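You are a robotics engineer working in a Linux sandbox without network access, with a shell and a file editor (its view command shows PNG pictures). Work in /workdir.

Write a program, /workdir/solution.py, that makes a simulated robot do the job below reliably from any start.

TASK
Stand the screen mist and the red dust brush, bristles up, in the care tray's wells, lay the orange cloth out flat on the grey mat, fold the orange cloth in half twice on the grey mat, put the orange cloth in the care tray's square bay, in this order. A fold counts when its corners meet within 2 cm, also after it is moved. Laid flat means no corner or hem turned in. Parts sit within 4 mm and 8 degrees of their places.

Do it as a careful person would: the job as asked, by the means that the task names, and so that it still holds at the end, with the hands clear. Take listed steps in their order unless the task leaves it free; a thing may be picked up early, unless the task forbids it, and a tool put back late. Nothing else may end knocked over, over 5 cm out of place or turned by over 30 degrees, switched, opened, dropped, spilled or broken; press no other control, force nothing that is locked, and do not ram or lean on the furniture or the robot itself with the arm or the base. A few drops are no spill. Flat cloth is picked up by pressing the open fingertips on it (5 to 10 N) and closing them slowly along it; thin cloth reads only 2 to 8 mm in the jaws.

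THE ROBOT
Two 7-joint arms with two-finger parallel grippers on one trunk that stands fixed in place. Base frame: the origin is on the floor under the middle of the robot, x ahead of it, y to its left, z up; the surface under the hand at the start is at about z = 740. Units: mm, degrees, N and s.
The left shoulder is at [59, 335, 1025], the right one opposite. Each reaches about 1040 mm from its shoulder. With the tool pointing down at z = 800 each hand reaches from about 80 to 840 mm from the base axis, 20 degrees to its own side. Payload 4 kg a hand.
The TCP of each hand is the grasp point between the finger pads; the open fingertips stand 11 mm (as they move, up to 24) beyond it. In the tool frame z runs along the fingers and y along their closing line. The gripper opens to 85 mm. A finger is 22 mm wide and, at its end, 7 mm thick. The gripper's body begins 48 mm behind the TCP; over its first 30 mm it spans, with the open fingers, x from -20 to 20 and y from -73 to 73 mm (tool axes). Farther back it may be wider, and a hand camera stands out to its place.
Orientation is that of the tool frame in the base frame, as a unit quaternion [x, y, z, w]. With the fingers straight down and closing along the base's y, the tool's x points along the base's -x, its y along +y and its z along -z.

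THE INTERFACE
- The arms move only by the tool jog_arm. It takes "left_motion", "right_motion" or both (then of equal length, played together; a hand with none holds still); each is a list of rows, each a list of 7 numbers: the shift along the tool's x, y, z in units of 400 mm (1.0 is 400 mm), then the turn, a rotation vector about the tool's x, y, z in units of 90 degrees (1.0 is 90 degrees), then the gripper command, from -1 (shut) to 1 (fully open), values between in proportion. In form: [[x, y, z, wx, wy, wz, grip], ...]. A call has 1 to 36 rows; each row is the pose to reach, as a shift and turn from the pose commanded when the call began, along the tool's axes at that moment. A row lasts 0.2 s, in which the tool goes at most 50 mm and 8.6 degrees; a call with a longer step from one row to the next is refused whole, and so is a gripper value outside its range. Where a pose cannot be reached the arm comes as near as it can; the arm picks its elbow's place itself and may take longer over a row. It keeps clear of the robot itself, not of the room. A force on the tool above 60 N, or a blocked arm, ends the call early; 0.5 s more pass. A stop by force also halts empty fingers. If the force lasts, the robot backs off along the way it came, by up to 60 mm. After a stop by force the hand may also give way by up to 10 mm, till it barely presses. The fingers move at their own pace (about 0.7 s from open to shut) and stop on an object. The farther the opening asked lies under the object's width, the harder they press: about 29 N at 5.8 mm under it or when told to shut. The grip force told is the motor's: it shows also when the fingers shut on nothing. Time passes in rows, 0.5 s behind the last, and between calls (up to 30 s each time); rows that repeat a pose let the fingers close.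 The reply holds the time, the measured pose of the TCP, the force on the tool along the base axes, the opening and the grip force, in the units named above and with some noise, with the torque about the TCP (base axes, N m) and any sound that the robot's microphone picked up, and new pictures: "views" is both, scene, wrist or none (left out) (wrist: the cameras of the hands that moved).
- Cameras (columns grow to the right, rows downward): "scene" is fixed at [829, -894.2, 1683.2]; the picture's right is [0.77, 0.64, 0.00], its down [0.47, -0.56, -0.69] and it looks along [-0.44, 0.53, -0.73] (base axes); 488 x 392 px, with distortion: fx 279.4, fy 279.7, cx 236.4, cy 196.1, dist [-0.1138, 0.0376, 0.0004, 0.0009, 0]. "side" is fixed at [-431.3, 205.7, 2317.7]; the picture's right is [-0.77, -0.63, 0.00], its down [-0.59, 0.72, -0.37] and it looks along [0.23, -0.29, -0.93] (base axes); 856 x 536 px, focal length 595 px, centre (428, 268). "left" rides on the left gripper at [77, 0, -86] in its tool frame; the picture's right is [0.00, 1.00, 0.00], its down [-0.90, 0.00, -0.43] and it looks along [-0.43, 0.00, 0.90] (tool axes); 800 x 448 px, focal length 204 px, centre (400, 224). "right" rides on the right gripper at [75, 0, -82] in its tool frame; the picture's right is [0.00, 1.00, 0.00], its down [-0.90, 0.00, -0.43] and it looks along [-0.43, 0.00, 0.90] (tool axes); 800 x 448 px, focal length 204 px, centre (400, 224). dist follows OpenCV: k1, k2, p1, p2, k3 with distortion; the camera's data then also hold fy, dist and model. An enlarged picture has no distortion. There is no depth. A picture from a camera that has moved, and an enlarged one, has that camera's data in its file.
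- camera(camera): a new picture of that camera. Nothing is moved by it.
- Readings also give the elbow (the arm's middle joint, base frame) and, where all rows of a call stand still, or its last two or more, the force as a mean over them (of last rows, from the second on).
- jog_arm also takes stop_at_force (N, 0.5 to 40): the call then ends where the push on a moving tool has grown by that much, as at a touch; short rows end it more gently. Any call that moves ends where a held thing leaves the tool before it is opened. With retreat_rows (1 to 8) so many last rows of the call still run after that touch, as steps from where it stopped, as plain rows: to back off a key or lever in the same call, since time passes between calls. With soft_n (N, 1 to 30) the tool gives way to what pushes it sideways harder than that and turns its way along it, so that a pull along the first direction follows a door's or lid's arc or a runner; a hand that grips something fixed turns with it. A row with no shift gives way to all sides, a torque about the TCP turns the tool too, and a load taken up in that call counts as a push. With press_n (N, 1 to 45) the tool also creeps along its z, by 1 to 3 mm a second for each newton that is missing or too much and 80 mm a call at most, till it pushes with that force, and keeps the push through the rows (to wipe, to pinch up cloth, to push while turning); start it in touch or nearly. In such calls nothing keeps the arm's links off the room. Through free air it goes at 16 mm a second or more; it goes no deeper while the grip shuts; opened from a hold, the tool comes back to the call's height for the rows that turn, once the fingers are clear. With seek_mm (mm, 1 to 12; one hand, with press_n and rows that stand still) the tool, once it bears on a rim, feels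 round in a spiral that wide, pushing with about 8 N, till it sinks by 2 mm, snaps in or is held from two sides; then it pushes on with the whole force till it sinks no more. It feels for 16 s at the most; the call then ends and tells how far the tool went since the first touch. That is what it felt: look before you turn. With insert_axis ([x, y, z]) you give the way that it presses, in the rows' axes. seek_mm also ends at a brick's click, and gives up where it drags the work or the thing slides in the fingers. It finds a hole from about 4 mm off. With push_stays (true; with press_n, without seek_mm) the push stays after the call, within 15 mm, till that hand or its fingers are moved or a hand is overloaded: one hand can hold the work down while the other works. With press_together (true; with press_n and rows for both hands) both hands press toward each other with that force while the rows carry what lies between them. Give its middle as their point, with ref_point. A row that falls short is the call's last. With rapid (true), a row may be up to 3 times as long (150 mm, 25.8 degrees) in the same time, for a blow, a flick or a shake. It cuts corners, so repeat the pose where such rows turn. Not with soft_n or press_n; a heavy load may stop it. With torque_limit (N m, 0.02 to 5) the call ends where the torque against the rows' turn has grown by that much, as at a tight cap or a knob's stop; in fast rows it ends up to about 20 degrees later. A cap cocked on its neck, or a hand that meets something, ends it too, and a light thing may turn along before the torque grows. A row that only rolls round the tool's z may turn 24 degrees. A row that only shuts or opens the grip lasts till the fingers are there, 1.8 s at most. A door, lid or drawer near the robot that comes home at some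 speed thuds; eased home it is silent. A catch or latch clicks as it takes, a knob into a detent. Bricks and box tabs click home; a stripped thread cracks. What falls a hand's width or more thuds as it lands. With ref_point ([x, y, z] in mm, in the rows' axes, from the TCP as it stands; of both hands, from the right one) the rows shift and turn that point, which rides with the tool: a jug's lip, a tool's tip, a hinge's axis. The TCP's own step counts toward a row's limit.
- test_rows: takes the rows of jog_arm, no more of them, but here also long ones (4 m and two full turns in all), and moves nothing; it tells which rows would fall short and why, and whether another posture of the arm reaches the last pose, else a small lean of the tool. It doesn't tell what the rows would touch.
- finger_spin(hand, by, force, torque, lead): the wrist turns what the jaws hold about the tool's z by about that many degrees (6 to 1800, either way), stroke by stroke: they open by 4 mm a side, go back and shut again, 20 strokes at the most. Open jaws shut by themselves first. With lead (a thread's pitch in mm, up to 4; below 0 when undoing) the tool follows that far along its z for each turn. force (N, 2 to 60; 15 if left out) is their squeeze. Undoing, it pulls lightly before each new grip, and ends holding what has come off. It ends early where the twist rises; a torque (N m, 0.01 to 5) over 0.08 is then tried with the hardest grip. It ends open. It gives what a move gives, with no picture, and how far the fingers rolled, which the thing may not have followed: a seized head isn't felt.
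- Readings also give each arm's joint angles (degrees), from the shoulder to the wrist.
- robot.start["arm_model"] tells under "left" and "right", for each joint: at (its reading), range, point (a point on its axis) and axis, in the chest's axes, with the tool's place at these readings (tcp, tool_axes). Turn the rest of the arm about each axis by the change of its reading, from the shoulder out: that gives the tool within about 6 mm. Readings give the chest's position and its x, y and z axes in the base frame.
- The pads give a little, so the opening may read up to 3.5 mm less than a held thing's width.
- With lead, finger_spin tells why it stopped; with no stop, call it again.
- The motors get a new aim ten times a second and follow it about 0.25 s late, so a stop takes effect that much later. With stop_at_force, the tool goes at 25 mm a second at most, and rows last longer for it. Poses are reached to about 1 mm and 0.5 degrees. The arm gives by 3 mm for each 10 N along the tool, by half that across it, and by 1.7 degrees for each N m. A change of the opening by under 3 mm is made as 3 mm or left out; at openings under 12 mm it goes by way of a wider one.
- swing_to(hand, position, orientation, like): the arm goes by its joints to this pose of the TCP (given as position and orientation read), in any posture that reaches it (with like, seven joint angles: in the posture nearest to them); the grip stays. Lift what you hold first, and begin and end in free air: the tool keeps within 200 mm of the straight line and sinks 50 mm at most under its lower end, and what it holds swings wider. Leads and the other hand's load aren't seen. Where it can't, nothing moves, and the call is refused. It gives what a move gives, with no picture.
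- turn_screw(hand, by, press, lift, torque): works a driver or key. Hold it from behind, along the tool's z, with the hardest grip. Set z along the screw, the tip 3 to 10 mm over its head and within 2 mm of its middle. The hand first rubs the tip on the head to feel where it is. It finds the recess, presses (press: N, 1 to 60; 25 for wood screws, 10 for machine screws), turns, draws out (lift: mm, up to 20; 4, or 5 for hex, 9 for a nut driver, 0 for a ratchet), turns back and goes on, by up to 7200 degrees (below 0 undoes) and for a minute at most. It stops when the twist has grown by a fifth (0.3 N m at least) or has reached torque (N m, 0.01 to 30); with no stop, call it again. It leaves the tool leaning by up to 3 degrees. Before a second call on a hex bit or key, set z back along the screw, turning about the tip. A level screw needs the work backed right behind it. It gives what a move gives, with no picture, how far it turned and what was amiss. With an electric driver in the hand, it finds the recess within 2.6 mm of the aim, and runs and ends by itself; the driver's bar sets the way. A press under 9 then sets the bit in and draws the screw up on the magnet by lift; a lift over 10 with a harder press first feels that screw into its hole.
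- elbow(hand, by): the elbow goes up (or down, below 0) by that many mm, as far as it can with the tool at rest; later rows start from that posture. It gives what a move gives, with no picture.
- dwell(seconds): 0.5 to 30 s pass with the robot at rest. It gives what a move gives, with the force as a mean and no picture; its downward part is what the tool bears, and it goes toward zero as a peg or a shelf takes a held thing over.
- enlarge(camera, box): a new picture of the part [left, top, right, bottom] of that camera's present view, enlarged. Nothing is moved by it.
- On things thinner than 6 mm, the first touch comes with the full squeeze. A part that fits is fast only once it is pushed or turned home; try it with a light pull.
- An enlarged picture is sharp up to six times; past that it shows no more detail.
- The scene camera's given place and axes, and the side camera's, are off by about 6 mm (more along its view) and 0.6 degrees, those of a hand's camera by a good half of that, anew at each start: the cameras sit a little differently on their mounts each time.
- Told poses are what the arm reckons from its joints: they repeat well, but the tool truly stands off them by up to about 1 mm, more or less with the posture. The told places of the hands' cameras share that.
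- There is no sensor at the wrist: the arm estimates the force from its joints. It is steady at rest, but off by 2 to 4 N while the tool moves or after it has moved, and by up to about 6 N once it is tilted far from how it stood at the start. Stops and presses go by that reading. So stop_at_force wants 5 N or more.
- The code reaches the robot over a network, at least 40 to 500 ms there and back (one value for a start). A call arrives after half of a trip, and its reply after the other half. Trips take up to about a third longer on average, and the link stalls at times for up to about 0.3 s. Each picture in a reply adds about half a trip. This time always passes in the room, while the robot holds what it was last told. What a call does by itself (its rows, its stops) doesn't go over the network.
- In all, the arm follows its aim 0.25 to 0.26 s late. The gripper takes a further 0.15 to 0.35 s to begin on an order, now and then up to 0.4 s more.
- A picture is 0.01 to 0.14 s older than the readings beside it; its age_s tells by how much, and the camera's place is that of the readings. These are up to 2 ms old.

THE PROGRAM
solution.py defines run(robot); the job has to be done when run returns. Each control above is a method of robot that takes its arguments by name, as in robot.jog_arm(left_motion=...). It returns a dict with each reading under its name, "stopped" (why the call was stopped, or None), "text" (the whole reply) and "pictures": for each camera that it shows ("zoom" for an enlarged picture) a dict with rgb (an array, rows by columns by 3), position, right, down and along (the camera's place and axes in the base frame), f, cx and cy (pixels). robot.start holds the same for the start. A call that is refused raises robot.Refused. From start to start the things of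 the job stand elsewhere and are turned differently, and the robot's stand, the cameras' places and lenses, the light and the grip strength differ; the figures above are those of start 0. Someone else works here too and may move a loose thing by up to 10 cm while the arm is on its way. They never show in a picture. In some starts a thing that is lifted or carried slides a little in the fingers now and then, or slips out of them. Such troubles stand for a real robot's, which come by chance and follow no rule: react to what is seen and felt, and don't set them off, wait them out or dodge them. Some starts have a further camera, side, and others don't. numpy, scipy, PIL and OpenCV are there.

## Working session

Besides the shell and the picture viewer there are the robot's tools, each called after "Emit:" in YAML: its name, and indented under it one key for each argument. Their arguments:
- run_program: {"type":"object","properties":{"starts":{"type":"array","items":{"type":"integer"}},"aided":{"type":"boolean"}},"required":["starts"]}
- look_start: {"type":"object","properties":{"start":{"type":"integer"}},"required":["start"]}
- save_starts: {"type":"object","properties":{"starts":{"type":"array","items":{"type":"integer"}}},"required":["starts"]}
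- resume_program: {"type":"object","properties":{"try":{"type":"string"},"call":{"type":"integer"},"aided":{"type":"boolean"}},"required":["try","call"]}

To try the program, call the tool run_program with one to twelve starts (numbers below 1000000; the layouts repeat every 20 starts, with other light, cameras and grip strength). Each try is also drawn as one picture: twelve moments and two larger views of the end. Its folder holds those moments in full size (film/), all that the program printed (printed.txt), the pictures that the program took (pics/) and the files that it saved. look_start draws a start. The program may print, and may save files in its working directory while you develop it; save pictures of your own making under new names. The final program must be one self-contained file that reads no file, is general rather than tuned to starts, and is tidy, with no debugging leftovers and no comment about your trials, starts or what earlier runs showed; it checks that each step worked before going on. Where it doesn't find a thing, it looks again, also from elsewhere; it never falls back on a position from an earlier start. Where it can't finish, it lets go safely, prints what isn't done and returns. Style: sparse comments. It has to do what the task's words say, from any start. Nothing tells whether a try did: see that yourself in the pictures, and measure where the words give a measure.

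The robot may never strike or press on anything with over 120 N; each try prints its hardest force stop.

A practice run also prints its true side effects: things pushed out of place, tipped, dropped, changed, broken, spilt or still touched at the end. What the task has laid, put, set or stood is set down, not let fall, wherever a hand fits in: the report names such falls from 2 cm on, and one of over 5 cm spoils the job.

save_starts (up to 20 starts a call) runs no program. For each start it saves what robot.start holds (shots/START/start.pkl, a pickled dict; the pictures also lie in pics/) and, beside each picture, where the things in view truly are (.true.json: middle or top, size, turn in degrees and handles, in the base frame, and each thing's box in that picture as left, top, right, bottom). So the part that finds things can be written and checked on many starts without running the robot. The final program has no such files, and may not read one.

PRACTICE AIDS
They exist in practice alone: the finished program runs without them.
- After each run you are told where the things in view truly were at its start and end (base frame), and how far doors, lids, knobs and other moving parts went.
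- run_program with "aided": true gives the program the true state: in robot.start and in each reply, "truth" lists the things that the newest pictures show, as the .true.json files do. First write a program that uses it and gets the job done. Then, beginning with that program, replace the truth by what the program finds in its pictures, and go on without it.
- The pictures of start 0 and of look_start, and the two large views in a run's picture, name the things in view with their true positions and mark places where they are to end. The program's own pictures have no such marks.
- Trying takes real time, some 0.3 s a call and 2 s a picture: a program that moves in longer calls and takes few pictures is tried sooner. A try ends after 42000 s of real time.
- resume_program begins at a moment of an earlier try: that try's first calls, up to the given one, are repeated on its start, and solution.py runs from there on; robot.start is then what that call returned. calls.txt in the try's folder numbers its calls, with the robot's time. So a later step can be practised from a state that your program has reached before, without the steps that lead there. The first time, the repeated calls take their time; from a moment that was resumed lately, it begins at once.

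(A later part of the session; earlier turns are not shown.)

```bash
cd /workdir && cat src/shape.py src/bench.py src/rig.py
```

```text
def normal(v):
    return np.stack([-v[..., 1], v[..., 0]], -1)


def angle_from(u, v):
    """Counterclockwise, from 0 to 360."""
    return np.degrees(np.arctan2((normal(u) * v).sum(-1), (u * v).sum(-1))) % 360


def line_through(points):
    """Middle and direction of the line through the points, from first to last, and their largest miss."""
    middle = points.mean(0)
    way = np.linalg.svd(points - middle, full_matrices=False)[2][0]
    way *= np.sign(way @ (points[-1] - points[0]))
    return middle, way, float(np.abs((points - middle) @ normal(way)).max())


def crossing(p, u, q, v):
    return p + u * ((q - p) @ normal(v)) / (u @ normal(v))


class Corner:
    """A point of the outline with its two legs; doubt stays under 1 for a corner of the cloth that lies flat and free."""

    def __init__(self, sight, index):
        legs = [line_through(sight.walk(index, way, 5, 28)) for way in (1, -1)]
        self.legs = [leg[1] for leg in legs]
        self.inward = unit(self.legs[0] + self.legs[1])
        angle = float(angle_from(*self.legs))
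        self.tip = crossing(*legs[0][:2], *legs[1][:2]) if 50 < angle < 130 else sight.line[index]
        grid = np.array([(a, b) for a in range(4, 27, 2) for b in range(4, 27, 2) if a + b < 36])
        blunt = np.linalg.norm(sight.line - self.tip, axis=1).min()
        self.doubt = norm([(angle - 90) / 12, blunt / 8, max(leg[2] for leg in legs) / 4,
                           sight.roughness(self.tip + grid @ np.array(self.legs))])
        self.cost = min(self.doubt, 3)

    def near(self, places):
        return int(any(norm(self.tip - p[:2]) < 90 for p in places))

    def leg_to(self, xy):
        """Which leg points toward xy, and by how many degrees it misses."""
        off = [abs(wrap(heading(xy[:2] - self.tip) - heading(leg))) for leg in self.legs]
        return int(np.argmin(off)), min(off)


class Sight:
    """The cloth as the pictures show it: its outline on the bench and its corners."""

    def __init__(self, pics, chart, hidden=()):
        self.chart = chart
        self.mask = largest(morph(np.all([chart.mask(pic, orange) for pic in pics], 0), cv2.MORPH_OPEN, 1))
        self.area = self.mask.sum() * chart.cell ** 2
        if self.area < 2000:
            raise GiveUp("the orange cloth was not found")
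        self.open = self.area / CLOTH ** 2
        self.line = chart.outline(self.mask)
        self.shades = []
        for pic in pics:
            r, g, b = channels(chart.draw(pic), 1.3)
            hue = (r - b) / (r + b + 8)
            self.shades.append((np.log(r + g + 8), hue - np.median(hue[self.mask])))
        bend = angle_from(np.roll(self.line, -20, 0) - self.line, np.roll(self.line, 20, 0) - self.line)
        peaks = np.flatnonzero((bend == ndimage.minimum_filter1d(bend, 31, mode="wrap")) & (bend < 155))
        self.corners = [corner for corner in (Corner(self, i) for i in peaks) if not corner.near(hidden)]

    def walk(self, index, way, first, last):
        return self.line[(index + way * np.arange(first, last)) % len(self.line)]

    def roughness(self, points):
        """How unevenly the cloth is shaded at the points, in the best of the pictures."""
        seen = [[self.chart.read(image, points) for image in shade] for shade in self.shades]
        return min(norm([light.std() / 0.09, hue.std() / 0.04, hue.mean() / 0.15]) for light, hue in seen)

    def covers(self, points):
        return self.chart.read(self.mask, points) > 0.5

    def side_cost(self, p, q):
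        """How unlike a side of the cloth the line from p to q is."""
        off = (self.line - p) @ normal(unit(q - p))
        return abs(norm(q - p) - 290) / 45 + min(off.max(), -off.min()) / 25 if 170 < norm(q - p) < 335 else np.inf

    def pairs(self, spent):
        """Corners that may be neighbours, with a cost for each two; the one on the robot's left comes first."""
        found = [(self.side_cost(a.tip, b.tip) + (a.cost + b.cost) / 2 + (0, 0.7, 4)[a.near(spent) + b.near(spent)], a, b)
                 for a in self.corners for b in self.corners if a.tip[1] - b.tip[1] > 90]
        return sorted((item for item in found if item[0] < 9), key=lambda item: item[0])

    def tip_toward(self, way):
        return self.line[np.argmax(self.line @ way)]

    def box(self, near):
        """The rectangle round the cloth, and how far the cloth falls short of its worst corner."""
        frame = Frame.around(self.line, near)
        return frame, max(np.linalg.norm(self.line - p, axis=1).min() for p in frame.corners())


def free_hem(a, b):
    """Whether both corners lie free, a side's length apart, and face each other."""
    return (max(a.doubt, b.doubt) < 1.4 and 235 < norm(a.tip - b.tip) < 320
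            and max(a.leg_to(b.tip)[1], b.leg_to(a.tip)[1]) < 27 and a.leg_to(b.tip)[0] != b.leg_to(a.tip)[0])


def find_mat(pics, z):
    """The wide plain grey patch within the green bench."""
    chart = Chart(vec(650, 0), vec(500, 750), z, 3.0)
    bench = sum(chart.mask(pic, green).astype(int) for pic in pics)
    plain = sum(chart.mask(pic, grey).astype(int) for pic in pics)
    inside = hull_of(morph(bench > 0, cv2.MORPH_OPEN, 4))
    patch = inside & (plain > 0) & (bench == 0)
    room = ndimage.distance_transform_edt(morph(patch, cv2.MORPH_CLOSE, 1)) * chart.cell
    if room.max() < 115:
        return None
    seed = chart.xy[np.unravel_index(room.argmax(), room.shape)]
    worth = np.where(bench > 0, -2.0, patch * 1.0)
    across = np.linspace(-1, 1, 41)
    ring = np.vstack([np.c_[across, across * 0 + s] for s in (-1, 1)] + [np.c_[across * 0 + s, across] for s in (-1, 1)])
    shifts = np.moveaxis(np.mgrid[-90:91:5, -90:91:5], 0, -1).reshape(-1, 1, 2)
    best = (-np.inf, None)
    for angle in range(-44, 46, 2):
        frame = Frame(seed, angle, MAT_HALF)
        fit = (chart.read(worth, frame.world(ring * (MAT_HALF - 7)) + shifts)
               + chart.read(bench > 0, frame.world(ring * (MAT_HALF + 7)) + shifts)).mean(1)
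        if fit.max() > best[0]:
            best = (fit.max(), Frame(seed + shifts[fit.argmax(), 0], angle, MAT_HALF))
    return best[1] if best[0] > 0.7 else None


def mat_edge(pic, mat, z, reach):
    """Points on the level z where the picture turns from the mat's grey to the bench's green."""
    tone, is_grey, is_green = warmth(pic["rgb"]), grey(pic["rgb"]) * 1.0, green(pic["rgb"]) * 1.0
    steps = np.arange(-reach, reach + 0.1, 0.25)
    points = []
    for axis in (0, 1):
        for sign in (-1, 1):
            for along in np.linspace(-0.85, 0.85, 30) * mat.half[1 - axis]:
                uv = np.full((len(steps), 2), along)
                uv[:, axis] = sign * (mat.half[axis] + steps)
                line = lift_to(mat.world(uv), z)
                values = sample(pic, tone, line)
                if np.isnan(values).any() or sample(pic, is_grey, line[:12]).min() < 0.9 \
                        or sample(pic, is_green, line[-12:]).min() < 0.9:
                    continue
                share = np.clip((values - values[-12:].mean()) / (values[:12].mean() - values[-12:].mean()), 0, 1)
                if np.abs(share - 0.5).mean() > 0.3:
                    points.append(line[min(int(round(share.sum() - 0.5)), len(line) - 1)])
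    return np.array(points).reshape(-1, 3)


def fit_mounts(views, mat, z):
    """Refines the mat, the bench's height and both hand cameras' mounts from views of the mat's edge."""
    x = np.r_[mat.middle, mat.angle, mat.half, z, np.zeros(12)]
    prior = np.r_[np.full(3, 1e3), 5, 5, 8, np.tile([3, 3, 3, 0.4, 0.4, 0.4], 2)]
    start = x.copy()

    def unpack(x):
        return Frame(x[:2], x[2], x[3:5]), x[5], {"left": x[6:12], "right": x[12:]}

    def axes_of(pic):
        return np.array([pic["right"], pic["down"], pic["along"]])

    for reach in (16, 9):
        mat, z, fixes = unpack(x)
        seen = []
        for hand, raw in views:
            pic = remounted(raw, fixes[hand])
            seen.append((hand, raw, (mat_edge(pic, mat, z, reach) - pic["position"]) @ axes_of(pic).T))

        def miss(x):
            mat, z, fixes = unpack(x)
            out = [(x - start) / prior]
            for hand, raw, local in seen:
                pic = remounted(raw, fixes[hand])
                d = local @ axes_of(pic)
                out.append(mat.outside(pic["position"] + d * (z - pic["position"][2]) / d[:, 2:]) / 2.0)
            return np.concatenate(out)

        x = optimize.least_squares(miss, x, loss="soft_l1", f_scale=0.5, x_scale=np.minimum(prior, 3)).x
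    return unpack(x)


class Eyes(Rig):
    """The rig with its hand cameras, calibrated on the mat."""

    def __init__(self, robot):
        super().__init__(robot)
        self.fixes = {h: np.zeros(6) for h in HANDS}
        self.z = BENCH_Z
        self.mat = None

    def raw_picture(self, h):
        return self.call("camera", camera=h)["pictures"][h]

    def picture(self, h, points=None):
        """A picture of the hand's camera, enlarged to the points if there are any."""
        if points is None:
            return remounted(self.raw_picture(h), self.fixes[h])
        first = self.robot.start["pictures"][h]
        carry = self.rot(h) * Rotation.from_quat(self.robot.start[h + "_orientation"]).inv()
        camera = dict(first, **{k: carry.apply(np.array(first[k])) for k in ("right", "down", "along")})
        camera["position"] = self.pos(h) + carry.apply(first["position"] - self.robot.start[h + "_position"])
        uv, size = project(camera, points), np.array(first["rgb"].shape[1::-1])
        low = np.clip(uv.min(0), 0, size - 40)
        box = np.r_[low, np.clip(uv.max(0), low + 40, size)].astype(int).tolist()
        return remounted(self.call("enlarge", camera=h, box=box)["pictures"]["zoom"], self.fixes[h])

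    def rest_pose(self, h):
        return vec(470, 260 * SIDE[h], 1070), (0, 12)

    def lean_to_reach(self, h, p, tilt, spare=18.0):
        """The tilt, leaned away from the shoulder just enough to reach p without folding the wrist too far."""
        arm = self.arms[h]
        away = toward(heading(p - arm.shoulder))
        for extra in np.arange(0, 75, 2.0):
            turn = Rotation.from_rotvec(at((away[1], -away[0]), 0) * extra, degrees=True) * turn_of(tilt)
            fingers = turn.apply([0, 0, 1])
            wrist = p - fingers * arm.hand_length - arm.shoulder
            rise = np.degrees(np.arcsin(wrist[2] / norm(wrist)))
            bend = np.degrees(np.arccos(min(1.0, norm(wrist) / arm.length))) * 1.15
            lean = np.degrees(np.arctan2(fingers[:2] @ away, -fingers[2]))
            if arm.length - norm(wrist) > spare and rise - bend - lean < 15:
                break
        leaned = tilt_of(turn)
        leaned[0] = tilt[0] + wrap(leaned[0] - tilt[0])
        return leaned

    def reachable(self, h, p, yaw, pitch=0.0, spare=18.0):
        return self.lean_to_reach(h, p, (yaw, pitch, 0), spare)

    def survey(self):
        """Brings both arms to their working posture, finds the mat and calibrates the cameras on it."""
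        for h in HANDS:
            p, tilt = self.rest_pose(h)
            if not self.swing(h, p, tilt):
                self.go(h, p, self.tilt(h))
                self.swing(h, p + vec(40, 60 * SIDE[h], 40), tilt)
        views = []
        for shift in (vec(0, 0, 0), vec(130, 0, 30), vec(30, 200, 60), vec(30, -200, 60)):
            self.run({h: [(self.rest_pose(h)[0] + shift, (0, 12), 85)] for h in HANDS})
            views += [(h, self.raw_picture(h)) for h in HANDS]
            self.mat = find_mat([pic for _, pic in views], self.z)
            if self.mat:
                break
        else:
            raise GiveUp("the grey mat was not found")
        for back, out, height, yaw, pitch in ((40, 200, 210, -70, 5), (90, 190, 190, 0, 35), (90, 150, 240, 60, 0)):
            paths = {}
            for h in HANDS:
                p = at(self.mat.world(-back, out * SIDE[h]), self.z + height)
                p[0] = max(p[0], 420 + 2 * pitch)
                paths[h] = [(p, self.reachable(h, p, yaw * SIDE[h], pitch))]
            self.run(paths, hold=1)
            views += [(h, self.raw_picture(h)) for h in HANDS]
        self.mat, self.z, self.fixes = fit_mounts(views, self.mat, self.z)
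```

```bash
cd /workdir && cat src/cloth.py
```

```text
class Slipped(Exception):
    pass


def tip_length(opening):
    """How far the fingertips stand beyond the TCP."""
    return np.sqrt(57 ** 2 - (opening / 2 - 6) ** 2) - 33


def to_tip(tilt, opening=0.0):
    """From the TCP to the lowest edge of the fingertips."""
    x, _, z = turn_of(tilt).as_matrix().T
    return z * tip_length(opening) - x * 11 * np.clip(x[2] * 10, -1, 1)


class Pinch:
    """The fingers start span apart along out; the outer one does its share of gathering the cloth."""

    def __init__(self, middle, out, span, share=0.5, tilt=None):
        self.start, self.out, self.span, self.share = np.array(middle[:2], float), unit(out), span, share
        self.end, self.tilt = self.middle(0), tilt

    @classmethod
    def at_hem(cls, outer, inward, span):
        """The outer fingertip stands on outer, and the inner one stays where it is."""
        return cls(outer + unit(inward) * (span / 2 + 3.5), -inward, span, 1.0)

    @classmethod
    def at_corner(cls, corner, span):
        return [cls.at_hem(corner.tip + corner.inward * 7, corner.inward, span)] + [
            cls.at_hem(corner.tip + corner.legs[leg] * 3 + corner.legs[1 - leg] * 9, corner.legs[leg], span) for leg in (0, 1)]

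    @classmethod
    def at_side(cls, sight, corner, other, span):
        """Best closed along the side that leads off from the line to the other hand: then no cloth overhangs the fingers."""
        inward = unit(other - corner.tip)
        down = normal(inward) * np.sign(normal(inward) @ (sight.line.mean(0) - corner.tip))
        leg = corner.legs[1 - corner.leg_to(other)[0]]
        way = toward(heading(down) + np.clip(wrap(heading(leg) - heading(down)), -45, 45))
        steps = np.arange(-25.0, 120)
        for inset in (10, 16, 22, 28):
            line = corner.tip + unit(inward - way * (inward @ way)) * inset + steps[:, None] * way
            covered = np.flatnonzero(sight.covers(line))
            if len(covered) > span + 12:
                return [cls.at_hem(line[covered[0]] + way * 5, way, span)] + cls.at_corner(corner, span)[:1]
        return cls.at_corner(corner, span)

    def middle(self, opening):
        return self.start - self.out * (self.span - opening) * (self.share - 0.5)

    def footprint(self):
        return self.start + np.linspace(-0.55, 0.4, 20)[:, None] * self.span * self.out


class Hands(Eyes):
    """Pinches, carries and lets go of cloth."""

    def __init__(self, robot):
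        super().__init__(robot)
        self.grips = {}

    def level_tilt(self, h, places, yaw, height=50):
        """Both fingertips level, and the hand pitched as far as it needs to reach the places; None if it can't."""
        for pitch in np.arange(0, 41, 2.0):
            if all(self.arms[h].slack(at(p, self.z + height) - to_tip((yaw, pitch)), (yaw, pitch)) > 9 for p in places):
                return vec(yaw, pitch, 0)
        return None

    def aim(self, h, pinch):
        """Gives the pinch a tilt for this hand; tells whether the hand reaches it and stays clear of the tray."""
        away = heading(pinch.start - self.arms[h].shoulder[:2])
        pinch.tilt = self.level_tilt(h, [pinch.start, pinch.end], away + wrap(heading(pinch.out) + 90 - away, 180))
        jaws = pinch.start + np.array([[-1], [1]]) * pinch.out * (pinch.span / 2 + 18)
        return pinch.tilt is not None and self.tray.outside(jaws).min() > 16

    def best_pinch(self, h, sight, pinches):
        """The cost and the pinch on the smoothest cloth that the hand reaches well; earlier ones are preferred."""
        costs = [(min(sight.roughness(k.footprint()), 4) / 2 + k.tilt[1] / 20 + 0.8 * (i > 0), k)
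                 for i, k in enumerate(pinches) if self.aim(h, k)]
        return min(costs, key=lambda item: item[0], default=(np.inf, None))

    def clash(self, pinches):
        """Whether the two hands or their cameras would come too near to each other."""
        if len(pinches) < 2:
            return False
        left, right = (at(pinches[h].end, 0) + turn_of(pinches[h].tilt).apply([[0, 0, -110], [77, 0, -110], [0, 0, -300]])
                       for h in HANDS)
        return (np.linalg.norm(left[:, None] - right, axis=2) < np.array([[150, 100, 0], [100, 75, 0], [0, 0, 170]])).any()

    def grips_now(self):
        return {h: Pinch(self.tip(h), k.out, k.span, tilt=self.tilt(h)) for h, k in self.grips.items()}

    def touch_down(self, places, tilts, openings, clear=90):
        """Brings the parted fingertips down to just over the places."""
        def pose(h, height):
            return at(places[h], self.z + height) - to_tip(tilts[h], openings[h]), tilts[h], openings[h]

        def over(h):
            p = pose(h, clear)[0]
            return p, self.lean_to_reach(h, p, tilts[h], spare=5), openings[h]

        if (self.run({h: [over(h), pose(h, 50)] for h in places})
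                and self.run({h: [pose(h, 18), pose(h, 4)] for h in places}, step=25)):
            return True
        self.rise(places)
        return False

    def pinch(self, pinches, press=9):
        """Presses the open fingertips on the cloth and closes them along it; tells whether all hands hold it."""
        if not self.touch_down({h: k.start for h, k in pinches.items()}, {h: k.tilt for h, k in pinches.items()},
                               {h: k.span for h, k in pinches.items()}):
            return False
        self.run({h: [(None,)] for h in pinches}, hold=4, press_n=press)
        return self.gather(pinches, press)

    def gather(self, pinches, press=9):
        for _ in range(5):
            wide = {h: min(self.width(h), k.span) for h, k in pinches.items()}
            shares = np.linspace(1, 0, int(max(wide.values()) / 6) + 2)[1:]
            if self.run({h: [(self.pos(h) + at(k.middle(w) - k.middle(wide[h]), 0), None, w) for w in shares * wide[h]]
                         for h, k in pinches.items()}, hold=3, press_n=press):
                break
        for h, k in pinches.items():
            self.grips[h] = k
        self.run({h: [(self.pos(h) + UP * 20,)] for h in pinches}, step=10, hold=1)
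        if all(self.holds(h) for h in pinches):
            return True
        self.unpinch(pinches)
        return False

    def holds(self, h):
        return self.width(h) > 0.6

    def tip(self, h):
        return self.pos(h) + to_tip(self.tilt(h))

    def rise(self, hands, height=120):
        paths = {}
        for h in hands:
            p = at(self.pos(h), max(self.pos(h)[2], self.z + height))
            paths[h] = [(p, self.lean_to_reach(h, p, self.tilt(h)))]
        self.run(paths)

    def tip_pose(self, h, u, v, height, yaw, pitch=0.0):
        """The pose that has the shut fingertips over this place of the mat."""
        tip = at(self.mat.world(u, v), self.z + height)
        tilt = self.reachable(h, tip + UP * 24, yaw, pitch)
        return tip - to_tip(tilt), tilt

    def lifted(self, h, height):
        tip = at(self.tip(h), self.z + height)
        tilt = self.lean_to_reach(h, tip + UP * 24, self.tilt(h))
        return tip - to_tip(tilt), tilt

    def carry(self, paths, step=40, hold=0):
        if not self.run(paths, step=step, hold=hold) or not all(self.holds(h) for h in paths):
            raise Slipped

    def unpinch(self, hands, pull=0.0):
        """Presses the pleat down and draws it open again, as the pinch in reverse."""
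        self.run({h: [(self.pos(h) - UP * (self.tip(h)[2] - self.z - 3),)] for h in hands}, step=10)
        self.run({h: [(None,)] for h in hands}, hold=3, press_n=5)
        paths = {}
        for h in hands:
            k = self.grips.pop(h)
            out = at(toward(heading(k.out) + self.tilt(h)[0] - k.tilt[0]), 0)
            paths[h] = [(self.pos(h) + out * w * (k.share - 0.5), None, w) for w in np.linspace(0, k.span + 5, 10)[1:]]
            paths[h] += [(paths[h][-1][0] + out * s,) for s in np.arange(6, pull + 1, 6)]
        self.run(paths, hold=1, press_n=5)
        self.run({h: [(self.pos(h) + UP * 30,)] for h in hands}, step=15)

    def let_go(self, hands):
        """Opens the hands where they are, low over the bench, and lifts them off."""
        self.run({h: [(None, None, 50)] for h in hands}, hold=3)
        self.rise(hands)
        for h in hands:
            self.grips.pop(h, None)

    def recover(self):
        """After a slip, trails what still hangs from the hands onto the mat and lets go."""
        held = [h for h in self.grips if self.holds(h)]
        free = [h for h in HANDS if h not in held]
        if free:
            self.rise(free, 200)
            self.run({h: [(*self.rest_pose(h), 85)] for h in free})
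        if held:
            paths = {}
            for h in held:
                u, v = self.mat.local(self.tip(h))
                drop = self.tip(h)[2] - self.z
                u = np.clip(u + np.sign(-u) * drop * 0.7, -120, 100) if len(held) > 1 else np.clip(u, -100, 60)
                v = np.clip(v + (len(held) == 1) * SIDE[h] * drop * 0.7, -220, 160)
                paths[h] = [self.tip_pose(h, u, v, 14, self.tilt(h)[0])]
            self.run(paths, step=32)
            self.let_go(held)
        self.grips = {}

    def look(self):
        """Shows the cloth to the cameras of the hands that are free."""
        hands = [h for h in HANDS if h not in self.grips]
        paths = {}
        for h in hands:
            p = at(self.mat.world(-90, 165 * SIDE[h] - (25 if len(hands) > 1 else 105 * SIDE[h])), self.z + 320)
            low = at(self.pos(h), max(self.pos(h)[2], self.z + 130))
            paths[h] = [(low, self.lean_to_reach(h, low, self.tilt(h))), (p, self.reachable(h, p, self.mat.angle, 8), 85)]
        self.run(paths, hold=1)
        area = lift_to(Frame(self.mat.world(-15, -90), self.mat.angle, (225, 340)).corners(), self.z)
        chart = Chart(self.mat.world(0, -90), vec(300, 440), self.z + 1)
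        return Sight([self.picture(h, area) for h in hands], chart, [self.tip(h) for h in self.grips])


class Cloth(Hands):
    """Lays the cloth out flat."""

    def stretch(self, most=390):
        """Draws the hands apart until the cloth between them is taut, and tells how far apart that is."""
        across = self.tip("left") - self.tip("right")
        more = unit(across) * max(most - norm(across), 6) / 2
        self.run({h: [(self.pos(h) + SIDE[h] * more,)] for h in HANDS}, step=2, stop_at_force=5)
        if not all(self.holds(h) for h in HANDS):
            raise Slipped
        return norm(self.tip("left") - self.tip("right"))

    def lay_away(self):
        """Lifts the cloth between both hands and lays it down away from the robot; tells where they then hold it."""
        across = self.tip("left")[:2] - self.tip("right")[:2]
        turn = wrap(self.mat.angle + 90 - heading(across))
        yaws = {h: np.clip(self.tilt(h)[0] + turn, -100, 100) for h in HANDS}

        def poses(width, *places):
            shift = min(0.0, 150 - width / 2)
            return {h: [self.tip_pose(h, u, shift + SIDE[h] * width / 2, z, yaws[h]) for u, z in places] for h in HANDS}

        high = poses(max(norm(across), 190), (-90, 315), (-150, 315))
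        self.carry({h: [self.lifted(h, 170)] + high[h] for h in HANDS}, hold=1)
        width = self.stretch() - 8
        hang = 265 if width < 300 else 215
        end = np.clip(750 - self.mat.middle[0], hang - 180, 115)
        self.carry(poses(width, (end - hang, hang), (end - 50, 50), (end, 14)), step=32)
        return [self.tip(h)[:2] for h in HANDS]

    def pinch_best(self, h, sight, options, misses):
        """Options are costs with the pinches that could serve; after some misses the second best gets its turn."""
        ranked = [(cost + more, pinch) for cost, pinches in options for more, pinch in [self.best_pinch(h, sight, pinches)]]
        ranked = [pinch for cost, pinch in sorted(ranked, key=lambda item: item[0])
                  if cost < np.inf and not self.clash({**self.grips_now(), h: pinch})]
        return bool(ranked) and self.pinch({h: ranked[min(misses // 2 % 2, len(ranked) - 1)]})

    def turn_over(self):
        """Lays the held cloth down. If it lies doubled, the right hand changes to a free corner and it is laid down again."""
        spent = self.lay_away()
        self.let_go(["right"])
        for misses in range(2):
            sight = self.look()
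            if any(cost < 3.5 and not (a.near(spent) or b.near(spent)) for cost, a, b in sight.pairs(spent)):
                break
            options = [(sight.side_cost(c.tip, spent[0]) + c.cost / 2, Pinch.at_side(sight, c, spent[0], SPANS[misses]))
                       for c in sight.corners if not c.near(spent)]
            if self.pinch_best("right", sight, options, misses):
                spent = self.lay_away()
                break
        self.let_go(list(self.grips))
        return spent

    def trail(self):
        """Hangs the cloth from the right hand and trails it across the mat."""
        lane, yaw = np.clip(600 - self.mat.middle[0], -100, -40), np.clip(self.tilt("right")[0], -45, 60)
        path = [self.lifted("right", 200)] + [self.tip_pose("right", lane, v, z, yaw) for v, z in ((0, 420), (110, 410))]
        self.carry({"right": path}, hold=2)
        self.carry({"right": [self.tip_pose("right", lane, v, z, yaw)
                              for v, z in ((70, 350), (-175, 80), (-245, 18), (-270, 9))]}, step=32)

    def open_up(self, sight, misses):
        """From a heap to a cloth that has hung from both hands; tells where they let go, None after a miss."""
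        def ends(sight, anchor, scale, misses):
            return [(c.cost - norm(c.tip - anchor) / scale, Pinch.at_corner(c, SPANS[misses % 3])) for c in sight.corners]

        aside = at(self.mat.world(-120, 400), self.z + 360)
        self.go("left", aside, self.reachable("left", aside, 0))
        if not self.pinch_best("right", sight, ends(sight, sight.line.mean(0), 60, misses), misses):
            return None
        self.trail()
        for misses in range(4):
            sight = self.look()
            if self.pinch_best("left", sight, ends(sight, self.tip("right")[:2], 35, misses), misses):
                return self.turn_over()
        self.let_go(["right"])
        return []

    def lay_flat(self, span):
        """Lifts the cloth by its near corners and lays it flat toward the robot."""
        hang = CLOTH - span - 8
        end = self.centre() - CLOTH / 2 + span + 30
        yaws = {h: self.mat.angle + 90 * np.sign(self.tilt(h)[0]) for h in HANDS}

        def poses(width, *places):
            return {h: [self.tip_pose(h, u, SIDE[h] * width / 2, z, yaws[h]) for u, z in places] for h in HANDS}

        high = poses(norm(self.tip("left") - self.tip("right")), (-60, hang + 55))
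        self.carry({h: [self.lifted(h, 110)] + high[h] for h in HANDS})
        width = self.stretch() - 8
        self.carry(poses(width, (end + hang + 70, hang + 35)), hold=2)
        self.carry(poses(width, (end + hang + 45, hang - 5), (end + 40, 55), (end - 12, 34), (end - 4, 14), (end, 3)), step=28)
        self.unpinch(HANDS, 12)

    def turn_out(self, sight, spent, misses):
        """Lays the cloth out by two of its corners; tells where it was left untidy, None after a miss."""
        span, ranked = SPANS[misses % 3], []
        for cost, left, right in sight.pairs(spent)[:5]:
            best = {h: self.best_pinch(h, sight, Pinch.at_side(sight, c, other.tip, span))
                    for h, c, other in (("left", left, right), ("right", right, left))}
            cost += sum(more for more, _ in best.values()) / 2
            if cost < np.inf and not self.clash({h: k for h, (_, k) in best.items()}):
                ranked.append((cost, free_hem(left, right), {h: k for h, (_, k) in best.items()}))
        if not ranked:
            return self.open_up(sight, misses)
        _, free, pinches = sorted(ranked, key=lambda item: item[0])[min(misses // 2 % 2, len(ranked) - 1)]
        if not self.pinch(pinches):
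            return None
        if free and all(k.out @ self.mat.axes[0] < -0.5 for k in pinches.values()):
            self.lay_flat(span)
            return []
        return self.turn_over()

    def tug(self, sight, end, pull):
        """Draws the corners of the near (-1) or far (1) hem apart and away from the cloth's middle."""
        square = sight.box(self.mat.angle)[0]
        out = square.axes[0] * end
        tips = {h: sight.tip_toward(out + square.axes[1] * SIDE[h]) for h in HANDS}
        across, slack = unit(tips["left"] - tips["right"]), np.clip(CLOTH - norm(tips["left"] - tips["right"]), 0, 50)
        starts = {h: tips[h] - out * 11 - across * SIDE[h] * 20 for h in HANDS}
        moves = {h: out * pull + across * SIDE[h] * (slack / 2 + 1) for h in HANDS}
        tilts = {h: self.level_tilt(h, [starts[h], starts[h] + moves[h]], square.angle) for h in HANDS}
        if all(tilt is not None for tilt in tilts.values()) and self.touch_down(starts, tilts, dict.fromkeys(HANDS, 20), 60):
            self.run({h: [(None,)] * 4 + [(self.pos(h) + at(moves[h], 0),)] for h in HANDS}, step=5, press_n=6)
            self.run({h: [(self.pos(h) + UP * 45,)] for h in HANDS}, step=25)

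    def smooth(self, sight):
        """Draws the rucks out by the near corners, then by the far ones, and so brings the cloth to its place."""
        for end, beyond in ((-1, 12), (1, 0)):
            square = sight.box(self.mat.angle)[0]
            hem = end * self.mat.local(square.middle)[0] + square.half[0]
            self.tug(sight, end, np.clip(end * self.centre() + CLOTH / 2 + beyond - hem, CLOTH - 2 * square.half[0] + 8, 70))
            sight = self.look()
        return sight

    def centre(self):
        """Where along the mat the cloth's middle is to lie: nearer to the robot on a far mat."""
        return float(np.clip(650 - self.mat.middle[0], -24, 0))

    def flat(self, sight):
        """Whether the cloth lies on the mat at its full size, with no corner or hem turned in."""
        square, gap = sight.box(self.mat.angle)
        return (square.half.min() > CLOTH / 2 - 4.5 and gap < 10 and sight.area > 3.84 * square.half.prod()
                and self.mat.outside(sight.line).max() < 0 and abs(square.angle - self.mat.angle) < 15)

    def spread(self):
        """Works on the cloth until it lies flat, and tells the square that it covers."""
        misses, spent = 0, []
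        for _ in range(ROUNDS):
            sight = self.look()
            for _ in range(2):
                square, gap = sight.box(self.mat.angle)
                if (self.flat(sight) or spent or sight.open < 0.76 or gap > 60 or square.half.min() < 120
                        or abs(square.angle - self.mat.angle) > 15):
                    break
                before, sight = sight, self.smooth(sight)
                if sight.open < before.open + 0.015:
                    break
            if self.flat(sight):
                return sight.box(self.mat.angle)[0]
            try:
                done = self.turn_out(sight, spent, misses) if sight.open > 0.3 else self.open_up(sight, misses)
            except Slipped:
                self.recover()
                done = []
            misses, spent = (misses + 1, spent) if done is None else (0, done)
        raise GiveUp("the cloth does not lie flat")
```

```bash
cd /workdir && cat src/fold.py src/dev.py src/blog.py src/exp16.py src/guard.py src/t.py; cat mock.py
```

```text
def rolled(tilt, way, angle):
    """The tilt with the wrist swung toward way, about the fingertips."""
    turned = tilt_of(Rotation.from_rotvec(at(normal(way), 0) * angle, degrees=True) * turn_of(tilt))
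    turned[0] = tilt[0] + wrap(turned[0] - tilt[0])
    return turned


class Folder(Cloth):
    """Folds the cloth by lifting it along its middle line, and puts it away."""

    def ridge_pose(self, h, xy, z, tilt, way, roll=0.0, opening=None):
        """The fingertips over xy and clear of z; for more reach the hand rolls about the ridge that it holds."""
        side = np.sign(way @ (self.arms[h].shoulder[:2] - xy))
        for extra in np.arange(0, 46, 3.0):
            leaned = rolled(tilt, way, roll + side * extra)
            x, y, fingers = turn_of(leaned).as_matrix().T
            p = at(xy, z + 11 * abs(x[2]) + ((opening or 0) / 2 + 7) * abs(y[2])) - fingers * tip_length(opening or 0)
            if self.arms[h].slack(p, leaned) > 12:
                return p, leaned, opening
        p = at(xy, z + 8) - turn_of(tilt).apply([0, 0, tip_length(opening or 0)])
        return p, self.lean_to_reach(h, p, tilt), opening

    def lay_down(self, ends, tilts, way, course, floor, roll=0.0):
        """Trails the cloth along the course (way to go, height, share of the roll), then slips the fingers off it."""
        def pose(h, back, height, share, opening=None):
            return self.ridge_pose(h, ends[h] - way * back, floor + height, tilts[h], way, roll * share, opening)

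        self.carry({h: [pose(h, *course[0])] for h in ends}, step=25, hold=1)
        self.carry({h: [pose(h, *point) for point in course[1:] + [(0, 7, 1)]] for h in ends}, step=20)
        wide = 40 if roll else 50
        paths = {h: [pose(h, -w / 2, 7, 1, w) for w in range(10, wide + 1, 10)]
                 + [pose(h, -wide / 2 - on, 7 + up, 1, wide) for on, up in ((0, 0), (15, 20), (25, 55))] for h in ends}
        if not self.run(paths, step=12):
            self.run({h: [(self.pos(h) + UP * 5, None, wide)] for h in ends}, hold=3)
            self.rise(ends)
        self.grips = {}

    def lay_ridge(self, middle, way, hang, drag, spread):
        """Lifts the ridge that the hands hold, and lays it down along way with its middle at that place."""
        tips = {h: (self.pos(h) + self.rot(h).apply([0, 0, tip_length(0)]))[:2] for h in HANDS}
        ridge = tips["left"] - tips["right"]
        half = normal(way) * np.sign(normal(way) @ ridge) * (norm(ridge) + spread) / 2
        tilts = {h: k.tilt + vec(wrap(heading(half) - heading(ridge)), 0, 0) for h, k in self.grips.items()}
        wider = {h: tips[h] + unit(ridge) * SIDE[h] * spread / 2 for h in HANDS}
        self.carry({h: [self.ridge_pose(h, wider[h], self.z + hang + 5, self.grips[h].tilt, way)] for h in HANDS}, step=20)
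        WATCH(self)
        course = [(hang + 35 + drag, hang + 28, 0), (hang + 25 + drag, hang + 3, 0), (hang - 20 + 0.7 * drag, hang - 32, 0),
                  (50 + 0.6 * drag, 48, 0), (20, 20, 0)]
        self.lay_down({h: middle + half * SIDE[h] for h in HANDS}, tilts, way, course, self.z)

    def fold_once(self, square, span):
        """Lifts the cloth by the middles of its far and near hems and lays it down to the left."""
        pinches = {}
        for h in HANDS:
            place = square.world(SIDE[h] * (square.half[0] - 13), 0)
            tilt = self.level_tilt(h, [place], square.angle, 150)
            if tilt is None:
                return False
            pinches[h] = Pinch(place + to_tip(tilt)[:2] - turn_of(tilt).apply([0, 0, tip_length(0)])[:2], square.axes[1], span, tilt=tilt)
        self.run({h: [(at(k.start, self.z + 170), self.lean_to_reach(h, at(k.start, self.z + 170), k.tilt))] for h, k in pinches.items()})
        if not self.pinch(pinches):
            return False
        self.lay_ridge(self.mat.world(self.centre(), 60), self.mat.axes[1], square.half[1] - span / 2, 45, 1)
        return True

    def bare_lower_layer(self, pinches, slide):
        """A flat fingertip draws the upper layer back from the open edge, then rocks onto the lower one."""
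        def heel(h, pitch):
            return turn_of((pinches[h].tilt[0], pitch)).apply([11, 0, tip_length(pinches[h].span)])

        first = {"left": -25.0, "right": -6.0}
        inward = unit(pinches["left"].start - pinches["right"].start)
        shifts = {"left": inward * 0, "right": inward * slide}
        if not self.touch_down({h: k.start - shifts[h] for h, k in pinches.items()},
                               {h: vec(k.tilt[0], first[h], 0) for h, k in pinches.items()}, {h: k.span for h, k in pinches.items()}):
            return False
        self.run({h: [(None,)] * 5 + [(self.pos(h) + at(shifts[h], 0),)] for h in HANDS}, step=3, press_n=7)
        WATCH(self)
        self.run({h: [(self.pos(h) + heel(h, first[h]) - heel(h, k.tilt[1]), k.tilt)] for h, k in pinches.items()},
                 turn=3, hold=2, press_n=9)
        WATCH(self)
        return True

    def fold_again(self, strip, span, depth):
        """Lifts the doubled cloth across its middle and lays it down toward the robot."""
        along, across = strip.axes
        edge = strip.world(0, -strip.half[1])
        pinches = {"left": Pinch(strip.world(0, strip.half[1] - 5), along, span, tilt=vec(strip.angle + 90, -14, 0)),
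                   "right": Pinch(edge + across * depth, along, span, tilt=vec(strip.angle - 90, -20, 0))}
        self.run({h: [(at(k.start + across * SIDE[h] * 70, self.z + 200), k.tilt)] for h, k in pinches.items()})
        if not (self.bare_lower_layer(pinches, depth + 10) and self.gather(pinches)):
            return False
        WATCH(self)
        width = norm(self.tip("left") - self.tip("right"))
        spread = self.stretch(width + 16) - width
        log('SPREAD BY', spread)
        self.carry({h: [(self.pos(h) + UP * 35 - at(across, 0) * SIDE[h],)] for h in HANDS}, step=15)
        self.left_behind("right", Frame(edge + across * 14, strip.angle, (6, 6)))
        middle = self.mat.world(np.clip(520 - self.mat.middle[0], -130, 0), 0)
        self.lay_ridge(middle, -self.mat.axes[0], strip.half[0] - span / 2, 85, 0)
        return True

    def left_behind(self, h, patch):
        """The share of this patch of the mat that cloth still covers."""
        points = patch.world(np.mgrid[-1:1:7j, -1:1:7j].reshape(2, -1).T * patch.half)
        pic = self.picture(h)
        return np.nanmean(sample(pic, orange(pic["rgb"]) * 1.0, lift_to(points, self.z + 1)))

    def stow(self, packet, bay, span, lean):
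        """Scoops the folded cloth up by its creased side and trails it over the tray's rim into the bay."""
        edge, out = packet.world(10, packet.half[1]), packet.axes[1]
        pinch = Pinch.at_hem(edge + out * 6, -out, span)
        tilt = self.level_tilt("left", [pinch.start, pinch.end], packet.angle)
        pinch.tilt = rolled(tilt, out, lean)
        self.go("right", *self.rest_pose("right"))
        if not self.pinch({"left": pinch}, press=11):
            return False
        if self.left_behind("left", Frame(edge + vec(22, -11) @ packet.axes, packet.angle, (8, 5))) > 0.5:
            self.unpinch(["left"])
            return False
        hang = 2 * packet.half[1] + 2 - span
        self.carry({"left": [self.lifted("left", hang + 14)]}, step=20)
        course = [(hang + 58, hang + 8, 0), (70, hang - 13, 0.3), (45, 56, 0.7), (20, 23, 1)]
        self.lay_down({"left": bay.world(10, hang - packet.half[1] + 6)}, {"left": vec(bay.angle, tilt[1], 0)}, bay.axes[1],
                      course, self.z + 4, 30)
        return True

import time as _time, pickle as _pickle
T0=_time.time()
def log(*a):
    with open('log.txt','a') as f: f.write(' '.join(str(x) for x in a)+'\n')
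print=log
def thing(g,name='orange cloth'):
    for t in g.now.get('truth') or []:
        if t['name'] == name:
            return t
def ints(v): return np.round(np.array(v,float)).astype(int).tolist()
_N=[0]
_call=Rig.call
def _logged(self,name,**kw):
    import sys
    f=sys._getframe(1); st=[]
    while f and len(st)<8:
        st.append(f.f_code.co_name); f=f.f_back
    st=[s for s in st if s not in('run','go','picture','raw_picture','<listcomp>','<dictcomp>','<module>','_run_code','_run_module_as_main','wrapped')] or ['run']
    try:
        r=_call(self,name,**kw)
    except self.robot.Refused as e:
        log('   REFUSED',name,'/'.join(st[:2]),e); raise
    _N[0]+=1
    s=f"#{_N[0]} {r.get('time_s')}s/{_time.time()-T0:.0f} {name[:4]} {'<'.join(st[:2])}"
    if name not in('camera','enlarge'):
        for h in HANDS:
            if h+'_motion' in kw or kw.get('hand')==h:
                s+=f" | {h[0]} {ints(self.pos(h))} {ints(self.tilt(h))} w{self.width(h)} F{ints(self.force(h))}"
                if 'press_n' in kw and h+'_ft_torque' in self.now: s+=' T%.2f r%.1f'%(self.rot(h).inv().apply(self.now[h+'_ft_torque'])[0],self.tilt(h)[2])
    t=thing(self)
    if t and (name!='jog_arm' or getattr(self,'mat',None) is not None): s+=f" C{ints(t['own_corners'])} {t['lies_open']}"
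    if r.get('stopped'): s+=' STOP '+r['stopped'][:70]
    for l in r.get('text','').split('\n'):
        if 'reach' in l or 'sound' in l or 'heard' in l: s+=' !! '+l[:150]
    log(s.replace(', ',','))
    for c,pic in (r.get('pictures') or {}).items():
        h=kw.get('camera',c)
        d=dict(pic); d['rgb']=cv2.imencode('.png',pic['rgb'][:,:,::-1])[1]; d['hand']=h
        d['fix']=getattr(self,'fixes',{}).get(h); d['z']=getattr(self,'z',740)
        m=getattr(self,'mat',None); d['mat']=None if m is None else (m.middle,m.angle,m.half)
        d['now']={k:v for k,v in self.now.items() if k not in('pictures','text')}
        _pickle.dump(d,open(f"k{_N[0]:03d}_{st[0]}_{h[0]}.pkl",'wb'))
    return r
Rig.call=_logged

_LP=[[496.5, 220.5, 982.7], [423.0, 181.3, 1081.8], [492.5, 230.8, 1057.7], [421.0, 185.7, 1076.3], [485.5, 396.7, 1055.6], [537.0, 272.3, 976.4], [422.7, 181.4, 1084.9], [482.7, 249.8, 1027.5], [474.1, 265.2, 1056.4], [541.6, 315.7, 978.0], [489.2, 355.9, 1081.4], [511.3, 363.3, 1003.5], [493.0, 328.9, 1016.8], [483.8, 247.8, 1065.2], [469.6, 272.5, 1011.9], [501.0, 319.5, 1053.9], [517.4, 165.9, 1002.7], [485.1, 245.6, 1035.5], [482.4, 250.6, 1047.6], [525.1, 509.6, 1039.6]]
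def start_index(robot):
    return int(np.argmin(np.linalg.norm(np.array(_LP)-np.array(robot.start['left_position']),axis=1)))

def _wrap(cls,name,before=None):
    f=getattr(cls,name)
    def wrapped(self,*a,**k):
        if before: before(self,*a,**k)
        r=f(self,*a,**k); log('>>',name,r if isinstance(r,(bool,type(None))) else round(r,2) if isinstance(r,float) else '')
        return r
    setattr(cls,name,wrapped)
def _pb(self,pinches,**k):
    for h,p in pinches.items(): log('   PINCH',h,'start',ints(p.start),'out',int(heading(p.out)),'span',p.span,'share',p.share,'tilt',ints(p.tilt))
_wrap(Hands,'pinch',_pb)
for n in('lay_flat','turn_over','open_up','lay_away','trail','smooth','stretch'): _wrap(Cloth,n)
for n in('fold_once','fold_again','stow','left_behind'): _wrap(Folder,n)
_wrap(Hands,'recover')
_look=Hands.look
CAP=[1e9]
def _lk(self):
    if self.now['time_s']>CAP[0]: raise GiveUp('cap')
    s=_look(self); t=thing(self); sq,gap=s.box(self.mat.angle)
    log('OPEN %d/%d'%(100*s.open,100*t['lies_open'] if t else 0),'box',ints(self.mat.local(sq.middle)),int(sq.angle),np.round(sq.half,1).tolist(),'gap %.1f fill %.3f'%(gap,s.area/4/sq.half.prod()))
    return s
Hands.look=_lk
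def corners_now(g):
    t=thing(g); return np.array(t['own_corners']) if t else np.zeros((4,3))
def spread4(g):
    c=corners_now(g); return int(max(norm(a-b) for a in c for b in c))
def pairs2(g):
    c=corners_now(g); return min(([int(norm(c[a]-c[b])),int(norm(c[d]-c[e]))] for a,b,d,e in((0,1,2,3),(0,3,1,2))),key=max)
def top(g,bay):
    p=at(bay.middle-vec(60,0),g.z+260); g.go('left',p,g.reachable('left',p,0),85)
    g.picture('left',lift_to(Frame(bay.middle,0,(120,120)).corners(),g.z))
def WATCH(g): pass
def ticket():
    try:
        n=int(open('/workdir/tmp/counter').read()); open('/workdir/tmp/counter','w').write(str(n+1)); return n
    except Exception as e:
        log('NOCOUNTER',e); return 0
def close(g,h,p,r=45):
    g.picture(h,lift_to(Frame(p,0,(r,r)).corners(),g.z))

def run(robot):
    g=Folder(robot); g.survey(); m=g.mat; bay=Frame(m.world(-11,310),m.angle,(95,95))
    CAP[0]=260
    try:
        for a in range(3):
            sq=g.spread(); log('FLAT',ints(corners_now(g)))
            if g.fold_once(sq,(46,76)[a%2]): break
        else: return
        CAP[0]=1e9
        for a in range(2):
            st=g.look().box(m.angle)[0]; log('FOLD1',pairs2(g))
            if st.half[1]>90 or st.half[0]<135: return
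            if g.fold_again(st,(46,76)[a%2]): break
        else: return
        for a in range(2):
            pk=g.look().box(m.angle)[0]; log('FOLD2',spread4(g),ints(corners_now(g)))
            if pk.half.max()>95: return
            if g.stow(pk,bay,(52,66)[a],3): break
        else: return
        top(g,bay); log('STOWED',spread4(g),ints(corners_now(g)-at(bay.middle,744)))
    except GiveUp as e: log('GIVEUP',e)
    except Slipped: log('SLIPPED'); g.recover(); g.look()

_run=run
def run(robot):
    try: _run(robot)
    except Exception:
        import traceback; log('CRASH',traceback.format_exc())

def run(robot):
    import os
    g=Folder(robot); g.survey(); m=g.mat; bay=Frame(m.world(-11,310),m.angle,(95,95))
    s=g.look(); g.open_up(s,0); s=g.look()
    import builtins; P=builtins.print
    P('tug'); g.smooth(s); P('turn'); g.turn_out(s,[],0); P('away'); g.turn_out(s,[c.tip for c in s.corners if c.tip[0]<m.middle[0]],0)
    P('fold1',g.fold_once(Frame(m.world(g.centre(),0),0,(149,149)),46))
    g.look(); P('fold2',g.fold_again(Frame(m.world(g.centre(),3),0,(149,75)),46))
    g.look(); P('stow',g.stow(Frame(m.world(np.clip(520-m.middle[0],-130,0)+55,0),0,(75,75)),bay,52,3)); top(g,bay)
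"""Kinematic stand-in for smoke tests: flat rendering, no physics."""
import sys,os,pickle,json,glob,runpy,numpy as np,cv2
from scipy.spatial.transform import Rotation as R
class Robot:
    class Refused(Exception): pass
    def __init__(s,k,ns):
        s.start=pickle.load(open(f'/workdir/shots/{k}/start.pkl','rb')); T={}
        for f in glob.glob(f'/workdir/shots/{k}/pics/*.true.json'):
            for t in json.load(open(f))['things']: T[t['name']]=t
        s.T=T; s.start['truth']=list(T.values()); s.ns=ns
        s.p={h:np.array(s.start[h+'_position']) for h in('left','right')}
        s.r={h:R.from_quat(s.start[h+'_orientation']) for h in s.p}; s.w={h:85. for h in s.p}; s.t=0
        s.cam={h:{k:s.r[h].inv().apply(np.array(s.start['pictures'][h][k])-(s.p[h] if k=='position' else 0)) for k in('position','right','down','along')} for h in s.p}
        s.arm={h:ns['Arm'](s.start,h) for h in s.p}
        c=np.array(T['orange cloth']['centre'][:2]); s.poly=c+np.array([[-80,0],[0,-110],[80,0],[0,110]])
        m=np.array(T['grey mat']['top'][:2]); s.m=m
        mode=os.environ.get('CLOTH',''); s.heap=s.poly; s.npic=0
        if mode=='flat': s.poly=m+np.array([[-1,-1],[1,-1],[1,1],[-1,1]])*148
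        if mode=='half': s.poly=m+np.array([[-1,-1],[float(os.environ.get("X",0)),-1],[float(os.environ.get("X",0)),1],[-1,1]])*148
        if mode=='kite': s.poly=m+np.array([[-40,-250],[50,60],[-40,140],[-130,60]])
    def reply(s,pics=None):
        d={'stopped':None,'text':'','time_s':round(s.t,1),'truth':s.start['truth'],'pictures':pics or {}}
        for h in s.p:
            d.update({h+'_position':s.p[h].tolist(),h+'_orientation':s.r[h].as_quat().tolist(),h+'_grip_width':max(s.w[h],float(os.environ.get('W',2))),h+'_grip_force':0,h+'_contact_force':[0,0,0],h+'_joint angles':[0,25,0,90,0,65,0]})
        return d
    def jog_arm(s,**kw):
        for h in s.p:
            rows=kw.get(h+'_motion')
            if rows is None: continue
            rows=np.array(rows); assert len(rows)<=36
            st=np.diff(np.vstack([np.zeros(7),rows]),axis=0); rr=R.from_rotvec(np.vstack([np.zeros(3),rows[:,3:6]])*90,degrees=True)
            if np.linalg.norm(st[:,:3],axis=1).max()*400>50.01 or np.degrees((rr[:-1].inv()*rr[1:]).magnitude()).max()>8.6: print('refused'); raise s.Refused('step')
            P=s.p[h]+s.r[h].apply(rows[:,:3]*400); Rs=s.r[h]*rr[1:]
            for i in sorted({len(rows)//3,2*len(rows)//3,len(rows)-1}):
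                q,miss=s.arm[h].posture(P[i],s.ns['tilt_of'](Rs[i]))
                if miss>2: print('UNREACHABLE',h,P[i].round(),s.ns['tilt_of'](Rs[i]).round(),q.round(),round(miss))
            s.p[h]=P[-1]; s.r[h]=Rs[-1]; s.w[h]=(rows[-1,6]+1)*42.5; n=len(rows)
        s.t+=n*.2+.7
        return s.reply()
    def swing_to(s,hand,position,orientation,like=None):
        s.p[hand]=np.array(position); s.r[hand]=R.from_quat(orientation); s.t+=8; return s.reply()
    def dwell(s,seconds): s.t+=seconds; return s.reply()
    def elbow(s,hand,by): return s.reply()
    def render(s,h,f,cx,cy):
        p={k:s.r[h].apply(v)+(s.p[h] if k=='position' else 0) for k,v in s.cam[h].items()}; p.update(f=f,cx=cx,cy=cy)
        v,u=np.mgrid[:448,:800]+.5; d=p['along']+((u-cx)/f)[...,None]*p['right']+((v-cy)/f)[...,None]*p['down']
        xy=(p['position']+d*(740-p['position'][2])/np.minimum(d[...,2:],-1e-3))[...,:2]; q=xy-s.m
        im=np.full((448,800,3),(110,100,90),np.uint8)
        im[(q[...,0]>-222)&(q[...,0]<480)&(q[...,1]<455)&(q[...,1]>-1400)]=(50,95,72)
        im[(abs(q[...,0])<190)&(abs(q[...,1])<200)]=(125,125,128)
        ins=np.ones((448,800),bool)
        s.npic+=1; poly=s.heap if s.npic<=int(os.environ.get('NH',9)) else s.poly
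        for a,b in zip(poly,np.roll(poly,-1,0)): ins&=(b[0]-a[0])*(xy[...,1]-a[1])-(b[1]-a[1])*(xy[...,0]-a[0])>0
        im[ins]=(170,85,30); p['rgb']=im; return p
    def camera(s,camera): return s.reply({camera:s.render(camera,204.5,400,224)})
    def enlarge(s,camera,box):
        k=min(800/(box[2]-box[0]),448/(box[3]-box[1]))
        return s.reply({'zoom':s.render(camera,204.5*k,400-((box[0]+box[2])/2-400)*k,224-((box[1]+box[3])/2-224)*k)})
os.makedirs('/workdir/tmp/mock',exist_ok=True); os.chdir('/workdir/tmp/mock')
for k in sys.argv[1:]:
    for f in glob.glob('*'): os.remove(f)
    ns=runpy.run_path('/workdir/solution.py'); print('start',k); r=Robot(int(k),ns); ns['run'](r); print('sim time',round(r.t))
    if os.path.exists('log.txt'): os.system("grep -A30 CRASH log.txt")
```

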